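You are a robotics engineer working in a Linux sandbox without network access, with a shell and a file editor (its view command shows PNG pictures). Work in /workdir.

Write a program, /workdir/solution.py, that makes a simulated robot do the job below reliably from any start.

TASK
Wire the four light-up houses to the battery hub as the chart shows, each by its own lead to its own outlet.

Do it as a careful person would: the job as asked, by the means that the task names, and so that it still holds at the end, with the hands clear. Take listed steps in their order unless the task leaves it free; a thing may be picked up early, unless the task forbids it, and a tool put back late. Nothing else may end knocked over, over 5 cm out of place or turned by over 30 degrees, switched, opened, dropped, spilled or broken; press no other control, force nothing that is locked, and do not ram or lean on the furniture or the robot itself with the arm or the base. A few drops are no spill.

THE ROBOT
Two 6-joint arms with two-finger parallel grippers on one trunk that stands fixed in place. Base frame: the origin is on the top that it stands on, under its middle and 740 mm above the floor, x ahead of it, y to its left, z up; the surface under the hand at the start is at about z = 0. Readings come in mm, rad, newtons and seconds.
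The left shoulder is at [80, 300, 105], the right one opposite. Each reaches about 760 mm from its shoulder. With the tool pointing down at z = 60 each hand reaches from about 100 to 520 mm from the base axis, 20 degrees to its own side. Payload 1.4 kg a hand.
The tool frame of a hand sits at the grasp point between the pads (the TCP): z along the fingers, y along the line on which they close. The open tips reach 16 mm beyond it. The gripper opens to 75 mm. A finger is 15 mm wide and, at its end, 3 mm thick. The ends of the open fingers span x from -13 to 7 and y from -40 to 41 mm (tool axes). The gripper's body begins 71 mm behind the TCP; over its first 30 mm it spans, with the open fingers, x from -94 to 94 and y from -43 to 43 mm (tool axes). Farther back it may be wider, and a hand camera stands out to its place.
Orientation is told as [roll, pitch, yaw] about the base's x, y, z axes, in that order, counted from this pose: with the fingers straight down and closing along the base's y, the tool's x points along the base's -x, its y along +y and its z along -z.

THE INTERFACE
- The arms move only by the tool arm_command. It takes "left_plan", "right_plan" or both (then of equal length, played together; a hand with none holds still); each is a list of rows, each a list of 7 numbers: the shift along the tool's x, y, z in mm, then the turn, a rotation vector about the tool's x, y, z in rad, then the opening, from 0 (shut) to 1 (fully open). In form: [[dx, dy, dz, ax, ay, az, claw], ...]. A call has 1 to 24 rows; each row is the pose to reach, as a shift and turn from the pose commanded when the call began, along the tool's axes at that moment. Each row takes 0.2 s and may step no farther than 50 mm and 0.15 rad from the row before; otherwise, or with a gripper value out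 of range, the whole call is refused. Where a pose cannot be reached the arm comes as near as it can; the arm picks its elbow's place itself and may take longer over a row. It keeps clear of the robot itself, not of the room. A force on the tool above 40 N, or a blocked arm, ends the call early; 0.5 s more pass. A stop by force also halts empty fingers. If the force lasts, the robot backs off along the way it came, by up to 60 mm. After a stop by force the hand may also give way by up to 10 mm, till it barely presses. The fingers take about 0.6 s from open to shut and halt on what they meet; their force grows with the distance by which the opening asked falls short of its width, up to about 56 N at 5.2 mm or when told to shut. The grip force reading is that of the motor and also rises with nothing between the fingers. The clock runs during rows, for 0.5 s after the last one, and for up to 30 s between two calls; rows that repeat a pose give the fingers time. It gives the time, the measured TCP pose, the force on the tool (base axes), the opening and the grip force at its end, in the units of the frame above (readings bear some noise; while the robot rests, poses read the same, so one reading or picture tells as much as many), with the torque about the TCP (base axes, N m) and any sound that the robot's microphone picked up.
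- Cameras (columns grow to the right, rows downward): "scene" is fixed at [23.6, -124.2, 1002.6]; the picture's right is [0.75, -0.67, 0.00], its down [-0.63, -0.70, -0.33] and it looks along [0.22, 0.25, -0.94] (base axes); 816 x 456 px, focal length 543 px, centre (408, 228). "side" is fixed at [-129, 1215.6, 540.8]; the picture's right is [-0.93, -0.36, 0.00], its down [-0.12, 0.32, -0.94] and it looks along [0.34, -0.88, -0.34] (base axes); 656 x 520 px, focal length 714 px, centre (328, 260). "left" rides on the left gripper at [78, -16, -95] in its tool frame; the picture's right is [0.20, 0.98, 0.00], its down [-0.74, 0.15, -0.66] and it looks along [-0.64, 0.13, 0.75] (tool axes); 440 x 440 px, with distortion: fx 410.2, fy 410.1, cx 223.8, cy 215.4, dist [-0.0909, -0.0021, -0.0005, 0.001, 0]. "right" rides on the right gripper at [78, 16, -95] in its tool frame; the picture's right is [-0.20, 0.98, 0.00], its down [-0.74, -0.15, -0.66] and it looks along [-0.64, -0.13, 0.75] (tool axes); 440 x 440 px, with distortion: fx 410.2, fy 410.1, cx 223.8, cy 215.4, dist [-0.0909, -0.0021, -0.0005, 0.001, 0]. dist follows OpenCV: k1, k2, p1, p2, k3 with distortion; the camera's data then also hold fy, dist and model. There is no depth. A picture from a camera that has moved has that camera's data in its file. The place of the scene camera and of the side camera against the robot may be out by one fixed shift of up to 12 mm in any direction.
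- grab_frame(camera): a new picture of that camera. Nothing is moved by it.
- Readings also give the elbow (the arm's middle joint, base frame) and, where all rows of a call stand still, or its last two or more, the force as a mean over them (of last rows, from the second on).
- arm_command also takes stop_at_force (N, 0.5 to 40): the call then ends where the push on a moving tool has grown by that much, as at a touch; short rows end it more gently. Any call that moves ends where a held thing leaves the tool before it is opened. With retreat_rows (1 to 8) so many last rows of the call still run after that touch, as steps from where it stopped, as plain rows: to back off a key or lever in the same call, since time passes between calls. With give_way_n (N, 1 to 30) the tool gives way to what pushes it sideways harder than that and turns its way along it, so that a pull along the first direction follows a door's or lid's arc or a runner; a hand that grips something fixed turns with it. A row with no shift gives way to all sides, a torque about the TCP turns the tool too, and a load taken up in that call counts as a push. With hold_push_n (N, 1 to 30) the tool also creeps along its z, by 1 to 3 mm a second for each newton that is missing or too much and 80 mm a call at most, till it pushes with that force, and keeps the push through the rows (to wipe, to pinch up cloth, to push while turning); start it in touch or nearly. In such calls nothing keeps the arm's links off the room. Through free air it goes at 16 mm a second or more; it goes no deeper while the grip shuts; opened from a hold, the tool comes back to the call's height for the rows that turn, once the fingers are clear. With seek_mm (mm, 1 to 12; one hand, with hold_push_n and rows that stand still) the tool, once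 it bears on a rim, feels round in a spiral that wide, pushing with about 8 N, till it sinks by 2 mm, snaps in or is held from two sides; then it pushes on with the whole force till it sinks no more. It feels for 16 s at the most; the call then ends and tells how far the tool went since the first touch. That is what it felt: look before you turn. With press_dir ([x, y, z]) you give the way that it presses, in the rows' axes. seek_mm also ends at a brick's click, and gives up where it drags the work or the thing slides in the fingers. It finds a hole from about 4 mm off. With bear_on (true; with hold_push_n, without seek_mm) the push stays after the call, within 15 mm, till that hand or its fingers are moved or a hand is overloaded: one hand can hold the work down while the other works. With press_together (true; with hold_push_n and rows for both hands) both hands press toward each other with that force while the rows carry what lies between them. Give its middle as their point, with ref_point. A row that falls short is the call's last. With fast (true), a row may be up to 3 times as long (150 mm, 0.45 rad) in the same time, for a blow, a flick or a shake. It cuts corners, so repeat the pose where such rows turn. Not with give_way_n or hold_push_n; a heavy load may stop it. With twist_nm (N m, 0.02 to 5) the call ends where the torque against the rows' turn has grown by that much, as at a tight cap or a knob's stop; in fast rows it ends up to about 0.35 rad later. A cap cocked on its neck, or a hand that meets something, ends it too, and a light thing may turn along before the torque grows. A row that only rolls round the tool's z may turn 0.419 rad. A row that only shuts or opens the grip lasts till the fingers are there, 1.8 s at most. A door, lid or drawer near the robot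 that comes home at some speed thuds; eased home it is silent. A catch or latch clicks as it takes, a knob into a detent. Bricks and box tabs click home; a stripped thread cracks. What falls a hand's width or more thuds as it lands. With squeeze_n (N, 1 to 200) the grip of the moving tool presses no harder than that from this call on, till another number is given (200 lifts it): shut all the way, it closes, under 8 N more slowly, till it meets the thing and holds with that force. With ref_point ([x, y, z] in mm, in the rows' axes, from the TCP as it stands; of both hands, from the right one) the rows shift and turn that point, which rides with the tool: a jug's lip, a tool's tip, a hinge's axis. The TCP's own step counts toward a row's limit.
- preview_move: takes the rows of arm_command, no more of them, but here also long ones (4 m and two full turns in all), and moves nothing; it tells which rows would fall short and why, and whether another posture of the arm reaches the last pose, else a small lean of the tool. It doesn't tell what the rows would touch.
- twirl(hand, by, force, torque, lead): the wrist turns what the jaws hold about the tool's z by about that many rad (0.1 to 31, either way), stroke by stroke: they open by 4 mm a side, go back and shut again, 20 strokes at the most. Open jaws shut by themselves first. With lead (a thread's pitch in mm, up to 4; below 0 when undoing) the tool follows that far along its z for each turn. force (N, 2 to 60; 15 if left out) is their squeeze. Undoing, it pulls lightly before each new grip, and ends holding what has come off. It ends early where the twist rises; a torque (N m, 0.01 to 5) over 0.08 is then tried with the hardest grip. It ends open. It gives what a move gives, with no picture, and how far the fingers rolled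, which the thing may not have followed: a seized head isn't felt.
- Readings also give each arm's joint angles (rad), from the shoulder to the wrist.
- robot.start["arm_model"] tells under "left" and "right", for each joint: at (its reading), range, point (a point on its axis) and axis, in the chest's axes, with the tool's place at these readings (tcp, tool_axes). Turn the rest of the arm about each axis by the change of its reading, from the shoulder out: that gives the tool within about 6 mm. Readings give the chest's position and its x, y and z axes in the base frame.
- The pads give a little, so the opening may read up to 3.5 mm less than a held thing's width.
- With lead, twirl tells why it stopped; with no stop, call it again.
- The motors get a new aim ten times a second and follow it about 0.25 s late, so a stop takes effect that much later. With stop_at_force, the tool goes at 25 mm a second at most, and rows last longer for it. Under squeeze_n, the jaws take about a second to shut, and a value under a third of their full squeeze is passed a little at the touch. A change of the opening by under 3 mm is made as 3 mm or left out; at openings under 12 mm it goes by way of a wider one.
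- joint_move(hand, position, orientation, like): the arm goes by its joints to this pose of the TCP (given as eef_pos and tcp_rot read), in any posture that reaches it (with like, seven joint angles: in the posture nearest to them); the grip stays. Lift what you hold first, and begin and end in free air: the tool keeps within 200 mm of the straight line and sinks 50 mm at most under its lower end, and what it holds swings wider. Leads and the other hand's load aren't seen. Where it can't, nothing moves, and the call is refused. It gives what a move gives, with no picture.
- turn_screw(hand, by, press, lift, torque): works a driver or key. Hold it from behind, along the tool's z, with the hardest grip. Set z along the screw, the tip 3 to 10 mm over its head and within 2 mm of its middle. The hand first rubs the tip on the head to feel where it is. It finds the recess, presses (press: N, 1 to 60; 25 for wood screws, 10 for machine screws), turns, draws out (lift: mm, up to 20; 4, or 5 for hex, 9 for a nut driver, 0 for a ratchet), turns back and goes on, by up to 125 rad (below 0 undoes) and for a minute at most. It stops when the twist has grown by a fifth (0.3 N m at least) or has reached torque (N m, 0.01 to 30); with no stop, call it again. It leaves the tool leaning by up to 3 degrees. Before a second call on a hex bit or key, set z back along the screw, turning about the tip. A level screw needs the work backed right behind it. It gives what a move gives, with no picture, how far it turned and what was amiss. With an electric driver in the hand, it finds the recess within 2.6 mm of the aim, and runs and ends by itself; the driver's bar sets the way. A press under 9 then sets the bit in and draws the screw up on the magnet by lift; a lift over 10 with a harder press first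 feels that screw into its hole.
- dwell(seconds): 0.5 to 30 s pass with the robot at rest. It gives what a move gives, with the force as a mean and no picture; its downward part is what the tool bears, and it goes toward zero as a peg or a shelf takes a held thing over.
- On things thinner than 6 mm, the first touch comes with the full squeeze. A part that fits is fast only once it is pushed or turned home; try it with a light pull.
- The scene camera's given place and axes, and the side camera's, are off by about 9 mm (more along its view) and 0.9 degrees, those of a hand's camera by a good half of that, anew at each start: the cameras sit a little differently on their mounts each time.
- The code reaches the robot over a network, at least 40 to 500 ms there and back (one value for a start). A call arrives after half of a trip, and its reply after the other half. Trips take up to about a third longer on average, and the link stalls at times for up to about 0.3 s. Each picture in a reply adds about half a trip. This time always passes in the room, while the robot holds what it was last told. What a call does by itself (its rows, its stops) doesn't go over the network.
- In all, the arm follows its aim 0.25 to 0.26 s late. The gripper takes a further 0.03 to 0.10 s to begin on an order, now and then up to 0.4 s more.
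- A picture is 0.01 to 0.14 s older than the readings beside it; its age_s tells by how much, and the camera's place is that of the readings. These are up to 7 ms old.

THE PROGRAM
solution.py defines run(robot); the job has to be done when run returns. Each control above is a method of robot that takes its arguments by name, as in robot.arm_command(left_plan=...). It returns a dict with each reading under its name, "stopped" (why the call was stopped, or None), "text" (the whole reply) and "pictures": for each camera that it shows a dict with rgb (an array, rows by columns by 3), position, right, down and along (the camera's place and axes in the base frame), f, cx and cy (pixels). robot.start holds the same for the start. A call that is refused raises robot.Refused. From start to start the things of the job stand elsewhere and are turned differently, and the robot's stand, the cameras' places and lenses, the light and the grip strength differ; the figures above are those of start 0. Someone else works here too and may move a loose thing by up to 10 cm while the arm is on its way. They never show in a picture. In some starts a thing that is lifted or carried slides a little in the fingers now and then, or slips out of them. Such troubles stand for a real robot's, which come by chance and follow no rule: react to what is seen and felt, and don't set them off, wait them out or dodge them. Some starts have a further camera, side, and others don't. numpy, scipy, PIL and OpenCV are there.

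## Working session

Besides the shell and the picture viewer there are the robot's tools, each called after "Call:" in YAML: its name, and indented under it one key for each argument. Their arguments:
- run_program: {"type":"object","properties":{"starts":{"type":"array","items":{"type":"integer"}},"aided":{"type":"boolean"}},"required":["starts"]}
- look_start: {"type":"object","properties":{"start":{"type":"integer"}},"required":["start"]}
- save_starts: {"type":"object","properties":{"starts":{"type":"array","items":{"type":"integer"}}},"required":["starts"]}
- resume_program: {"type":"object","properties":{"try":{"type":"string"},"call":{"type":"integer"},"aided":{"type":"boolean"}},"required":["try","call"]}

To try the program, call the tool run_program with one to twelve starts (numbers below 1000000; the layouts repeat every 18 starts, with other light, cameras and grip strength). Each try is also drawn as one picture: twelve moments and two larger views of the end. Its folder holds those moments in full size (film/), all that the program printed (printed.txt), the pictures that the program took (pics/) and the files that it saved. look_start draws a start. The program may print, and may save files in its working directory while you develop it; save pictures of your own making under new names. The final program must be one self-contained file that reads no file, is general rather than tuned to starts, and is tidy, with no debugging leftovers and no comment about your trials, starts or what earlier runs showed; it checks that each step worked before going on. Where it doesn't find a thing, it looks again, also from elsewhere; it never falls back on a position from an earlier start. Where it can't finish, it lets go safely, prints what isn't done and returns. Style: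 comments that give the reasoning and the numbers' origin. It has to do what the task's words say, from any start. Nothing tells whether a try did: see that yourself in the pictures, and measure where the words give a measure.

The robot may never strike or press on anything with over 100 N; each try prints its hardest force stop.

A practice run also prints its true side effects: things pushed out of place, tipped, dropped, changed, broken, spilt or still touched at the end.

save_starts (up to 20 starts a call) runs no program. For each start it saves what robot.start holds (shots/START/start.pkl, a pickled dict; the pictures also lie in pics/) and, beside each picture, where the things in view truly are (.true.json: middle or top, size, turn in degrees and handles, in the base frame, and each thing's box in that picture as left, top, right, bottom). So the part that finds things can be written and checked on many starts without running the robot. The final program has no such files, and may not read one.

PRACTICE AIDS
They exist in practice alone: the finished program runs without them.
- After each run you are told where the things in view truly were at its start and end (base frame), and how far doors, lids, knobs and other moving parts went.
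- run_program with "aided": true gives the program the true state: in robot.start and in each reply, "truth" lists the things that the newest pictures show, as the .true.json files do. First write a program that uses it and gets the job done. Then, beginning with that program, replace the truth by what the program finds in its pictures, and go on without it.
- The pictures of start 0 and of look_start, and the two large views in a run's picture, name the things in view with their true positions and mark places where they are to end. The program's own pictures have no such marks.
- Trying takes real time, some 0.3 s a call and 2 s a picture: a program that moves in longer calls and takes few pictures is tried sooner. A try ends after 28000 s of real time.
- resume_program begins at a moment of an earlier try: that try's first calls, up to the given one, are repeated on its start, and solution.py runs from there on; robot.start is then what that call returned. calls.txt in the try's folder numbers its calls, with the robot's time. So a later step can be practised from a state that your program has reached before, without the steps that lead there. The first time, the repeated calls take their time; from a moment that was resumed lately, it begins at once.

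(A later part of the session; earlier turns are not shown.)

```bash
cd /workdir && cat parts/g_survey.py; sed -n 240,360p parts/h_job.py
```

```text
# ---------------------------------------------------------------- the survey

def tones(view, points):
    """The colours at those of the points that are seen, as logs against the table."""
    uv = view.project(points[view.sees(points)])
    return np.stack([sample(m, uv) for m in (view.red, view.blue, view.light)], -1) if len(uv) else np.zeros((0, 3))


def note_fixtures(hands, room, view, place):
    """Looks for the hub and the houses round a place; true fits have a support
    over 0.8, false ones under 0.5."""
    guesses = [Pose(place * [1, 1, 0] + Y * y) for y in (-80, -40, 0, 40, 80)]
    fits = [(fit, shape) for shape in (hub_shape, house_shape) for fit in search(view, shape, guesses, (-0.14, 0, 0.14))
            if fit.support > 0.7 and fit.count > 70 and fit.shares.get(0, 0) > 0.5]
    log(" row", place, [(s.__name__[:3], f.pose.p.round(), round(f.support, 2), f.count) for f, s in fits])
    for fit, shape in fits:
        if shape is hub_shape:
            fixture = room.hub = room.hub or Fixture(shape)
        else:
            known = [h for h in room.houses if norm((h.pose.p - fit.pose.p) * [0.6, 1, 0]) < 45]
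            fixture = known[0] if known else Fixture(shape)
            room.houses += [] if known else [fixture]
            fixture.front = np.vstack([fixture.front, tones(view, fit.pose.at(patch(X * FRONT_X, 0, 84, 30, 28, 15)))])
        fixture.weight = max(fixture.weight, fit.count * fit.support)
        hands.calibration.learn(view, fixture, fit)


def find_fixtures(hands, room):
    """Sweeps the far side of the table, first to the left, then to the right,
    and again along other lines until the hub and four houses are seen."""
    def complete():
        return room.hub is not None and len(room.houses) == 4

    def look(place, heading=0.0, arms=None):
        view = hands.look_at(place, 245, (0.15, 0.3, 0.45), heading, above=0.12, arms=arms)
        if view:
            note_fixtures(hands, room, view, place)
            views.append(view)

    views = []
    # The hands can plug in up to x = 480 or so; a look takes in 100 mm to either side.
    for x, first in ((430, 300), (400, 250), (460, 250), (430, 275)):
        for ys in (range(first, 801, 100), range(first - 100, -701, -100)):
            for y in ys:
                if not complete() and min([abs(f.pose.p[1] - y) for f in room.fixtures] or [0]) < 260:
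                    look(np.array([x, y, SOCKET_Z]))
    if not complete():
        raise Trouble("the hub and four houses were not all found")
    for fixture in room.fixtures:
        if fixture.weight < 130 or (fixture is not room.hub and len(fixture.front) < 120):
            look(fixture.pose.at(Z * SOCKET_Z))
    places = [f.pose.p[1] for f in room.fixtures]
    room.span = (min(places) - 115, max(places) + 115)
    # Each hand looks at the hub from two sides, which sets the joints' errors apart.
    for arm in sorted(hands.arms, key=lambda a: a is not hands.busy):
        for heading in (0, 0.8 * np.sign(arm.kin.bearing(room.hub.pose.p))):
            look(room.hub.pose.at(Z * SOCKET_Z), heading, [arm])
    for view in views:
        view.arm.place(view)
        room.note(view)
    log("fixtures", [(f.pose.p.round(), round(np.degrees(f.pose.heading), 1), round(f.weight), len(f.front)) for f in room.fixtures])
    log("errors", hands.calibration.state[:18].reshape(2, 9) * ([57.3] * 6 + [1] * 3))


def best_match(scores):
    """The column for each row, each used once, and its lead over the next best match."""
    totals = sorted((sum(scores[k, c] for k, c in enumerate(order)), order)
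                    for order in itertools.permutations(range(4)))
    return totals[-1][1], totals[-1][0] - totals[-2][0]


def read_row(view, row, houses):
    """How well a row of the chart fits each house, each colour and each number;
    all zero where its field is hidden."""
    icon, name, bar, square = (row.at(patch(0, *field, 9)) for field in (CHART_ICON, CHART_NAME, CHART_BAR, CHART_SQUARE))
    scores = np.zeros((3, 4))
    if view.sees(icon).mean() > 0.6 and view.sees(name).mean() > 0.3:
        # Against the table, the paper round the name is a little redder and lighter.
        tone = tones(view, icon).mean(axis=0) - np.median(tones(view, name), axis=0) + [0.15, -0.05, 0.5]
        scores[0] = [-np.sum(((tone - house.front.mean(axis=0)) * [2, 2, 1]) ** 2) for house in houses]
    if view.sees(bar).mean() > 0.3:
        scores[1] = [sample(view.likeness(c), view.project(bar[view.sees(bar)])).mean() for c in COLOURS]
    if view.sees(square).all():
        scores[2] = [fit_shape(view, lambda v, p, lines=lines: [lines(v, p)], row, spread_of([0.7] * 3 + [0.01] * 3),
                               (2, 2)).support for lines in CHART_DIGITS.values()]
    return scores


def read_chart(hands, room):
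    """Reads which house takes which lead and which outlet, looking from more
    places until each of the three columns is beyond doubt."""
    chart = room.hub.pose @ Pose([210, -170, 90], rot(Y * 0.5))
    scores = np.zeros((4, 3, 4))
    for along, turn in ((180, 0), (180, 0), (60, 0), (220, -0.3), (150, 0.3), (300, 0), (-50, 0), (220, 0.3)):
        view = hands.look_at(chart.at([0, along, 75]), 500, (0.7, 0.8, 0.6), room.hub.pose.heading, turn, 0.22, 0)
        fits = view and search(view, chart_shape, [chart.moved(Y * y) for y in range(-160, 161, 80)])
        log(" chart", fits and (fits[0].pose.p.round(), round(fits[0].support, 2), fits[0].count))
        # Shifted by one row, the fit's support is 0.8 at the most.
        if not fits or fits[0].support < 0.87 or fits[0].count < 150:
            continue
        chart = fits[0].pose
        view = view.hiding([pose.at(box(low, high)) for house in room.houses for pose, low, high in house.blocks()], 3)
        scores += [read_row(view, chart @ Pose(row), room.houses) for row in CHART_ROWS]
        (houses, colours, numbers), leads = zip(*(best_match(scores[:, k]) for k in range(3)))
        log("  ", houses, colours, numbers, np.round(leads, 2))
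        if min(leads) > 0.3:
            for house, colour, number in zip(houses, colours, numbers):
                house, colour = room.houses[house], COLOURS[colour]
                room.sockets += [Socket(f"outlet {number + 1}", room.hub, outlet(number + 1), colour),
                                 Socket("its house", house, Z * SOCKET_Z, colour)]
                print(f"{colour} lead: outlet {number + 1} to the house at y = {house.pose.p[1]:.0f}")
            return
    raise Trouble("the chart could not be read")


def hunt(hands, room, colour, looks, near=None, turn=0.0):
    """Looks over the table, first where this lead was last seen, until all its
    loose plugs are known or so many looks are used up."""
    spots = room.cells[(room.cells[:, :2] % 20 == 0).all(axis=1)] + Z * 4.5
    spots = spots[(room.before_row(spots) > 8) & (spots[:, 1] > room.span[0] - 40) & (spots[:, 1] < room.span[1] + 40)]
    middle = room.hub.pose.at([-150, 50, 0])
    while room.missing(colour) and len(spots) and looks:
        hints = [p.pose.p for p in room.loose(colour)] or [middle]
        cord = room.cells[room.cords[colour] > 0.6]
        apart = np.linalg.norm(spots[:, None] - spots, axis=2)
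        worth = np.exp(-np.linalg.norm(spots - (hints[0] if near is None else near), axis=1) / 120)
        if len(cord) and near is None:
            worth += 0.5 * np.exp(-np.linalg.norm(spots[:, None] - cord, axis=2).min(axis=1) / 60)
        best = ((apart < 70) @ worth).argmax() if near is None else worth.argmax()
        view = hands.look_at(spots[best], turn=turn)
        done, near = apart[best] < 30, None
        log(" hunt", colour, spots[best], view is not None)
        if view:
            room.note(view)
            done |= room.plain(view, spots)
            looks -= 1
        spots = spots[~done]


def follow_cord(hands, room, colour, start, length, swing=0.6):
    """Poses along a cord from this one on, look by look, up to its end or this length."""
    path, goes_on = [start], True
    for look in range(8):
        view = goes_on and hands.look_at(path[-1].at(X * 30) * [1, 1, 0], 290, turn=0.4 * np.sin(2 * look))
        if not view:
            break
        room.note(view)
        more, goes_on = trace_cord(view, colour, path[-1], swing)
        onward = list(itertools.takewhile(lambda pose: room.before_row(pose.p) > 5, more))
        if onward:
            path, swing = path[:-1] + onward, 0.6
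        goes_on = goes_on and len(onward) == len(more) and len(path) * CORD_STEP < length
        log(" follow", colour, len(onward), path[-1].p.round(), goes_on)
    return path
        # Still above the plug, the fingers are centred, lest one come down on it.
        go(19, landing, max(grip.opening, 26), [4, max(1.5, (grip.opening - 22) / 4), 4])
        if landing:
            go(0, landing, grip.opening, [4, 3, 1.5])
        go(0, 0, grip.opening, [2, 3.5, 1.4])
        arm.fingers(0, **options)
        return pose

    def take_hold(self, arm, grip, pose):
        self.held = Pose((arm.pose.inv() @ pose).p * [1, 0, 1], grip.held.R)
        self.check_hold(arm, arm.look(), True)

    def pick(self, arm, plug, grip):
        def locate(view, pose):
            fit = fit_plug(view, plug.colour, pose)
            if fit.rating < 0.7:
                fit = max([fit] + [f for f in find_plugs(view, plug.colour) if norm(f.pose.p - pose.p) < 15
                                   and abs(wrap(f.pose.heading - pose.heading)) < 1], key=lambda f: f.rating)
            log("     fit", fit.pose.p.round(1), round(np.degrees(fit.pose.heading)), round(float(fit.rating), 2), fit.count)
            if fit.count < 25:      # the fingers hide it
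                return pose
            if fit.rating < 0.4:
                raise Trouble(f"the {plug.colour} plug is no longer where it was")
            # It lies level, unless one end rests on a cord.
            pitch = -np.arcsin(fit.pose.R[2, 0])
            return level(fit.pose.p, fit.pose.heading) @ Pose(R=rot(Y * pitch * ramp(abs(pitch), 0.04, 0.1)))

        over = grip.over(plug.pose)
        with self.trying(arm, grip.on(plug.pose)):
            self.hands.travel(arm, over, 75 if self.hands.clearance(arm, 75, plug)(over) > 5 else max(grip.opening, 26), plug)
        view = arm.look()
        self.last_seen = plug.pose
        if plug not in self.room.note(view):
            self.room.drop(plug)
            raise Trouble(f"the {plug.colour} plug is no longer where it was")
        if self.room_for(arm, grip, plug.pose, plug) < -3:
            raise Trouble(f"the {plug.colour} plug needs another grip")
        if not plug.covered and own_lead_near(view, plug.colour, plug.pose):
            plug.covered = True
            raise Trouble(f"the {plug.colour} lead lies over its own plug")
        self.room.drop(plug)
        clearance = self.hands.clearance(arm, grip.opening)

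        def within_reach(pose):
            return clearance(pose) > -1 and arm.kin.solve(pose, arm.q)[1] > 0.1

        # The fingertips cover 20 mm of the plug's length; they land where no cord crosses.
        cords = crossings(view, plug.colour, plug.pose)
        landing = min((at for at in (0, -5, 5, -10, 10, -15, 15, -20)
                       if at == 0 or within_reach(grip.on(plug.pose, 0, at))),
                      key=lambda at: ramp(abs(cords - at), 12, 6).sum() + abs(at) / 15 + self.whim())
        log("NOTE cords", cords, "landing", landing, when=len(cords))
        with self.trying(arm, grip.on(plug.pose)):
            pose = self.close_on(arm, grip, plug.pose, locate, landing=landing)
            self.room.stirred()
            self.take_hold(arm, grip, pose)
        # Drawn back first, it comes out from under a cord or a seated plug.
        low, ahead = arm.pose.moved(Z * 3), pose.R[:, 0] * [1, 1, 0]
        if (plug.covered or (cords > landing).any() or self.room.overhung(pose.p, 55)) and within_reach(low.moved(-35 * ahead)):
            low = low.moved(-35 * ahead)
            arm.move(low, 80)
        arm.shift(Z * 50, 120)
        hanging = self.check_carried(arm)
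        if hanging & (set(COLOURS) if self.colour == self.lead else self.room.anchored()):
            # Carried along, that cord would be drawn taut round the fingers. It hangs
            # behind them, so the plug is slid on over the table to leave it there.
            ahead *= grip.facing.R[0, 0]
            onward = list(itertools.takewhile(within_reach, (low.moved(far * ahead) for far in range(30, 81, 10))))
            log("NOTE hanging", hanging, len(onward))
            if onward:
                arm.move(low, 80, learn=False)
                arm.move(onward[-1], 60, learn=False)
                arm.shift(Z * 50, 120)
                hanging = self.check_carried(arm)
        # When all else has failed, it may yet slide off on the way.
        if hanging & self.room.anchored() and self.tries < 7:
            raise Trouble(f"another cord hangs on the {self.colour} plug")

    def check_carried(self, arm):
        """Makes sure of the hold, and gives the leads that hang on the plug."""
        view = arm.look()
        self.check_hold(arm, view, True)
        return hanging_cords(view, self.colour, view.tool @ self.held)

    def let_go(self, arm, opening=31):
        """Takes the strain off, opens just wide enough to clear a neighbour, and rises."""
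        with contextlib.suppress(Trouble):
            arm.move(arm.pose, learn=False)
        self.held = None
        arm.fingers(opening, squeeze_n=200)
        ahead = arm.pose.R[:, 2] * [1, 1, 0]
        arm.shift(Z * 48 - 35 * ahead, 100)

    def lay_down(self, arm):
        """The cord may drag the lead's other plug to the chosen spot, so the hand looks
        first, and feels whether the plug gets down to the table."""
        taken = []
        for _ in range(2):
            place = self.resting_place(arm, self.held, self.last_seen, None, taken)
            if place is None:
                break
            log("  lay at", place.p, round(np.degrees(place.heading)))
            goal = place @ self.held.inv()
            # Coming in pin first leaves the cord trailing straight behind.
            above = goal.moved(Z * 40 - 25 * place.R[:, 0])
            self.hands.travel(arm, above)
            view = arm.look()
            self.room.note(view.hiding([(view.tool @ self.held).at(part) for part in (PLUG_BODY, PLUG_BOOT)], 8))
            taken.append(place)
            if all(norm(p.pose.p - place.p) > 32 for p in self.room.plugs):
                arm.move(goal.moved(Z * 0.5), 70, learn=False)
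                log("  laid high by", (arm.pose.p - goal.p).round(1))
                # A cord under it keeps it 4 mm up, a plug 15.
                if arm.pose.p[2] < goal.p[2] + 10:
                    self.let_go(arm)
                    self.room.plugs.append(Plug(self.colour, place))
                    self.room.note(arm.look())
                    return
                arm.move(above, 100)
            log("NOTE spot taken")
        raise Trouble(f"there is no place to lay the {self.colour} plug")
```

```bash
cd /workdir && cat > dev/lint.py <<'E'
import ast,re,glob
s=''.join(open(f).read() for f in sorted(glob.glob('/workdir/parts/*.py')))
s=''.join(l for l in s.splitlines(True) if not re.match(r'\s*log\(',l) and '# DEBUG' not in l)
t=ast.parse(s); L=s.splitlines()
for f in ast.walk(t):
    if isinstance(f,ast.FunctionDef):
        st={};ld=set()
        for n in ast.walk(f):
            if isinstance(n,ast.Name): (ld.add(n.id) if isinstance(n.ctx,ast.Load) else st.setdefault(n.id,n.lineno))
            if isinstance(n,ast.ExceptHandler) and n.name: st.setdefault(n.name,n.lineno)
            if isinstance(n,ast.AugAssign) and isinstance(n.target,ast.Name): pass
        for a in f.args.args: st.setdefault(a.arg,f.lineno)
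        for k,v in st.items():
            if k not in ld and k not in('_','self'): print('unused',f.name,k,v)
names=[n.name for n in ast.walk(t) if isinstance(n,(ast.FunctionDef,ast.ClassDef))]
names+=[x.id for n in t.body if isinstance(n,ast.Assign) for y in n.targets for x in ast.walk(y) if isinstance(x,ast.Name)]
names+=[n.attr for n in ast.walk(t) if isinstance(n,ast.Attribute) and isinstance(n.ctx,ast.Store)]
for n in set(names):
    if len(re.findall(r'\b'+n+r'\b',s))<2 and not n.startswith('__'): print('once',n)
loads={n.attr for n in ast.walk(t) if isinstance(n,ast.Attribute) and isinstance(n.ctx,ast.Load)}
print('attr never read',{n.attr for n in ast.walk(t) if isinstance(n,ast.Attribute) and isinstance(n.ctx,ast.Store)}-loads)
print(len(L),'lines; >120:',sum(len(l)>120 for l in L),'max',max(map(len,L)))
import sys
if len(sys.argv)>1:
    for i,l in enumerate(L):
        if len(l)>120: print(i+1,len(l),l)
E
python3 dev/lint.py; grep -l Traceback runs/*/printed.txt | head; for f in $(grep -l Traceback runs/*/printed.txt); do tail -n 3 $f; done; cat dev/ed.py; cat dev/x_debug.py
```

```text
unused look_at trouble 1336
once BOOT
once BODY
attr never read set()
2104 lines; >120: 31 max 141
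runs/009_start5/printed.txt
runs/013_start0/printed.txt
runs/013_start1/printed.txt
runs/013_start14/printed.txt
runs/018_start20/printed.txt
runs/018_start21/printed.txt
runs/018_start25/printed.txt
runs/018_start3/printed.txt
  File "solution.py", line 643, in play
    raise Trouble(f"the {self.side} arm was held up: {self.reading['stopped'] or self.reading[short[0]]}")
<run_path>.Trouble: the left arm was held up: stopped in row 1 (left hand): the arm was blocked (hand on something outside); the commanded pose is now the measured one
  File "solution.py", line 1111, in read_chart
    raise Trouble("the chart could not be read")
<run_path>.Trouble: the chart could not be read
  File "solution.py", line 1111, in read_chart
    raise Trouble("the chart could not be read")
<run_path>.Trouble: the chart could not be read
  File "solution.py", line 961, in travel
    raise Trouble(f"no clear way for the {arm.side} hand")
<run_path>.Trouble: no clear way for the left hand
  File "solution.py", line 762, in route
    raise Trouble("a pose is out of reach")
<run_path>.Trouble: a pose is out of reach
  File "solution.py", line 762, in route
    raise Trouble("a pose is out of reach")
<run_path>.Trouble: a pose is out of reach
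  File "solution.py", line 762, in route
    raise Trouble("a pose is out of reach")
<run_path>.Trouble: a pose is out of reach
  File "solution.py", line 762, in route
    raise Trouble("a pose is out of reach")
<run_path>.Trouble: a pose is out of reach
def ed(name,*pairs):
    import glob
    p=glob.glob(f'/workdir/parts/{name}*.py')[0];s=open(p).read()
    for a,b in zip(pairs[::2],pairs[1::2]):
        if isinstance(a,tuple):
            assert s.count(a[0])==1,(name,s.count(a[0]),a[0]);i=s.index(a[0]);j=s.index(a[1],i+1) if a[1] else len(s);s=s[:i]+b+s[j:]
        else:
            assert s.count(a)==1,(name,s.count(a),a);s=s.replace(a,b)
    open(p,'w').write(s)
import pickle,time
np.set_printoptions(suppress=True,precision=2,linewidth=250)
LOG=open('log.txt','w');CLOCK=[0.0];NV=[0];VF=open('views.pkl','wb')
def log(*a,when=True):
    if when:
        s=' '.join(str(x) for x in a).replace('array','').replace('np.float64','').replace('np.int64','')
        for _ in range(4): s=s.replace('  ]',']').replace('[ ','[').replace(',  ',', ').replace('., ',',').replace('.]',']').replace('([','[').replace('])',']')
        LOG.write(f"{CLOCK[0]:5.0f} v{NV[0]-1:<3} {s}\n");LOG.flush()
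def show(p): return f"{p.p.round(1)} {np.degrees(rotvec(p.R)).round(1)}"
_look,_take=Arm.look,Arm.take
def look(self):
    v=_look(self);NV[0]+=1
    pickle.dump((f"{NV[0]-1} {self.side[0]} t{CLOCK[0]:.0f}",v.rgb.clip(0,255).astype(np.uint8),v.pose.p,v.pose.R,v.tool.p,v.tool.R,v.f,v.c,v.dist,float(self.width)),VF);VF.flush()
    return v
def take(self,r):
    CLOCK[0]=r['clock'];_take(self,r)
Arm.look,Arm.take=look,take
```

```bash
cd /workdir && python3 dev/lint.py x | tail -n 31
```

```text
106 125         table &= cv2.resize(self.on_level(np.moveaxis(np.mgrid[:table.shape[1]:20, :table.shape[0]:20], 0, -1), 0)[..., 0].T,
706 124     beside = view.hiding([pose.at(part) for part in (PLUG_BODY, PLUG_BOOT, PLUG_PIN)], round(1.6 * view.scale(pose.p))).free
736 125     aside, turn = (v.ravel() for v in np.meshgrid(np.arange(-reach, reach + 0.1, 0.8), np.arange(-swing, swing + 0.01, 0.1)))
793 121         true.home, true.points, true.tool = self.home - errors[:6], self.points + errors[6:], self.tool.moved(errors[6:])
923 121         return self.SAG + np.sign(turn) * (abs(turn) > 0.0008) * self.slack(q) * (0.87 + 0.15 * ramp(abs(turn), 0, 0.02))
959 121         self.move(next((goal for goal in goals if self.kin.solve(goal, self.q)[1] > 0.03), goals[0]), speed, learn=learn)
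1001 126         self.sightings.append((view.arm, view.q, fixture, view.tool.inv() @ fit.pose, np.linalg.inv(fit.spread + self.NOISE)))
1117 127             inside = np.maximum(inside, [cv2.pointPolygonTest(outline, tuple(p[:2]), True) for p in np.array(points).tolist()])
1123 135         spots = spots[(abs(self.before_row(spots) - 165) < 90) & (spots[:, 1] > self.span[0] + 70) & (spots[:, 1] < self.span[1] - 70)]
1148 122                 costs += 20 * (apart[0] < 45) + (0.4 if other.colour == colour else 1.2) * ramp(apart.min(axis=0), 50, 25)
1157 135             return sum(self.exposure(earlier, [p.pose.p])[0] * (1 + self.parking(colour, p.pose, [*wired, *earlier])[1].min(initial=9))
1160 135         costs = {order: sum(effort(c, frozenset(order[:k])) for k, c in enumerate(order)) for order in itertools.permutations(colours)}
1187 122         plugs = [p.pose for p in self.plugs if p is not but] + [s.seat for s in self.sockets if s.filled and s is not but]
1245 129         return (fit.rating > (0.72 if colour == "white" and not known else 0.6) and fit.count > 30 and self.before_row(place) > 0
1277 122             return [pose.moved(shift) for shift in sorted(shifts) if arm.kin.solve(pose.moved(shift))[1] > 0.02] or [pose]
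1323 140         for arm, (rank, tilt), aside, farther in itertools.product(arms or self.arms, enumerate(tilts), np.arange(-6, 7) / 4, (0, -40, 80)):
1328 129                 cost = 0.4 * rank + abs(aside) * (1 if heading is None else 3) + 1.2 * (arm is not self.busy) + abs(farther) / 10
1332 122             if vain < 3 and clearances[arm](pose) > 10 and arm.kin.solve(pose)[1] > 0.05 and self.way(arm, pose, opening):
1411 122     icon, name, bar, square = (row.at(patch(0, *field, 9)) for field in (CHART_ICON, CHART_NAME, CHART_BAR, CHART_SQUARE))
1558 125             fit = max([fit] + [f for f in fits if norm(f.pose.p - guess.p) < 35], key=lambda f: f.support * min(f.count, 60))
1561 122         fit = fit_shape(view.hiding(taken, 3), fixture.shape, fit.pose, spread_of([3, 3, 3, 0.03, 0.03, 0.03]), (3, 2, 2))
1634 130                 options.append((cost + np.linalg.norm(seats - spot, axis=1).min() / 300 + 0.4 * abs(wrap(heading - start.heading))
1635 125                                 + awkward * (1.5 if colour == self.lead else 0.3) + 0.5 * self.whim(), level(spot, heading)))
1671 125                 options.append((cost + norm(socket.seat.p - plug.pose.p) / 400 + norm(socket.seat.p - arm.kin.base) / 200 - 2
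1673 131         for cost, plug, arm, grip, socket in sorted(options, key=lambda option: option[0])[:25 if self.colour == self.lead else 8]:
1709 124                 pose = pose.toward(seen, 0.6 if norm(seen.p - pose.p) < 6 else 1)       # one fit is 2 mm off along the view
1747 126             self.hands.travel(arm, over, 75 if self.hands.clearance(arm, 75, plug)(over) > 5 else max(grip.opening, 26), plug)
1775 128         if (plug.covered or (cords > landing).any() or self.room.overhung(pose.p, 55)) and within_reach(low.moved(-35 * ahead)):
1854 141             costs = (abs(np.linalg.norm(spots - pose.p, axis=1) - 110) / 20 + 2 * room.exposure(self.order[:self.order.index(colour)], spots)
1861 136         for (_, pose, spot), grip, arm in itertools.product(sorted(options, key=lambda option: option[0]), CORD_GRIPS, self.hands.arms):
1957 121                            [(PIN_LENGTH, share * peak) for share in (0.3, 0.5, 0.75, 0.95, 1, 0.8, 0.5, 0.25, 0.1, 0.1)])
```

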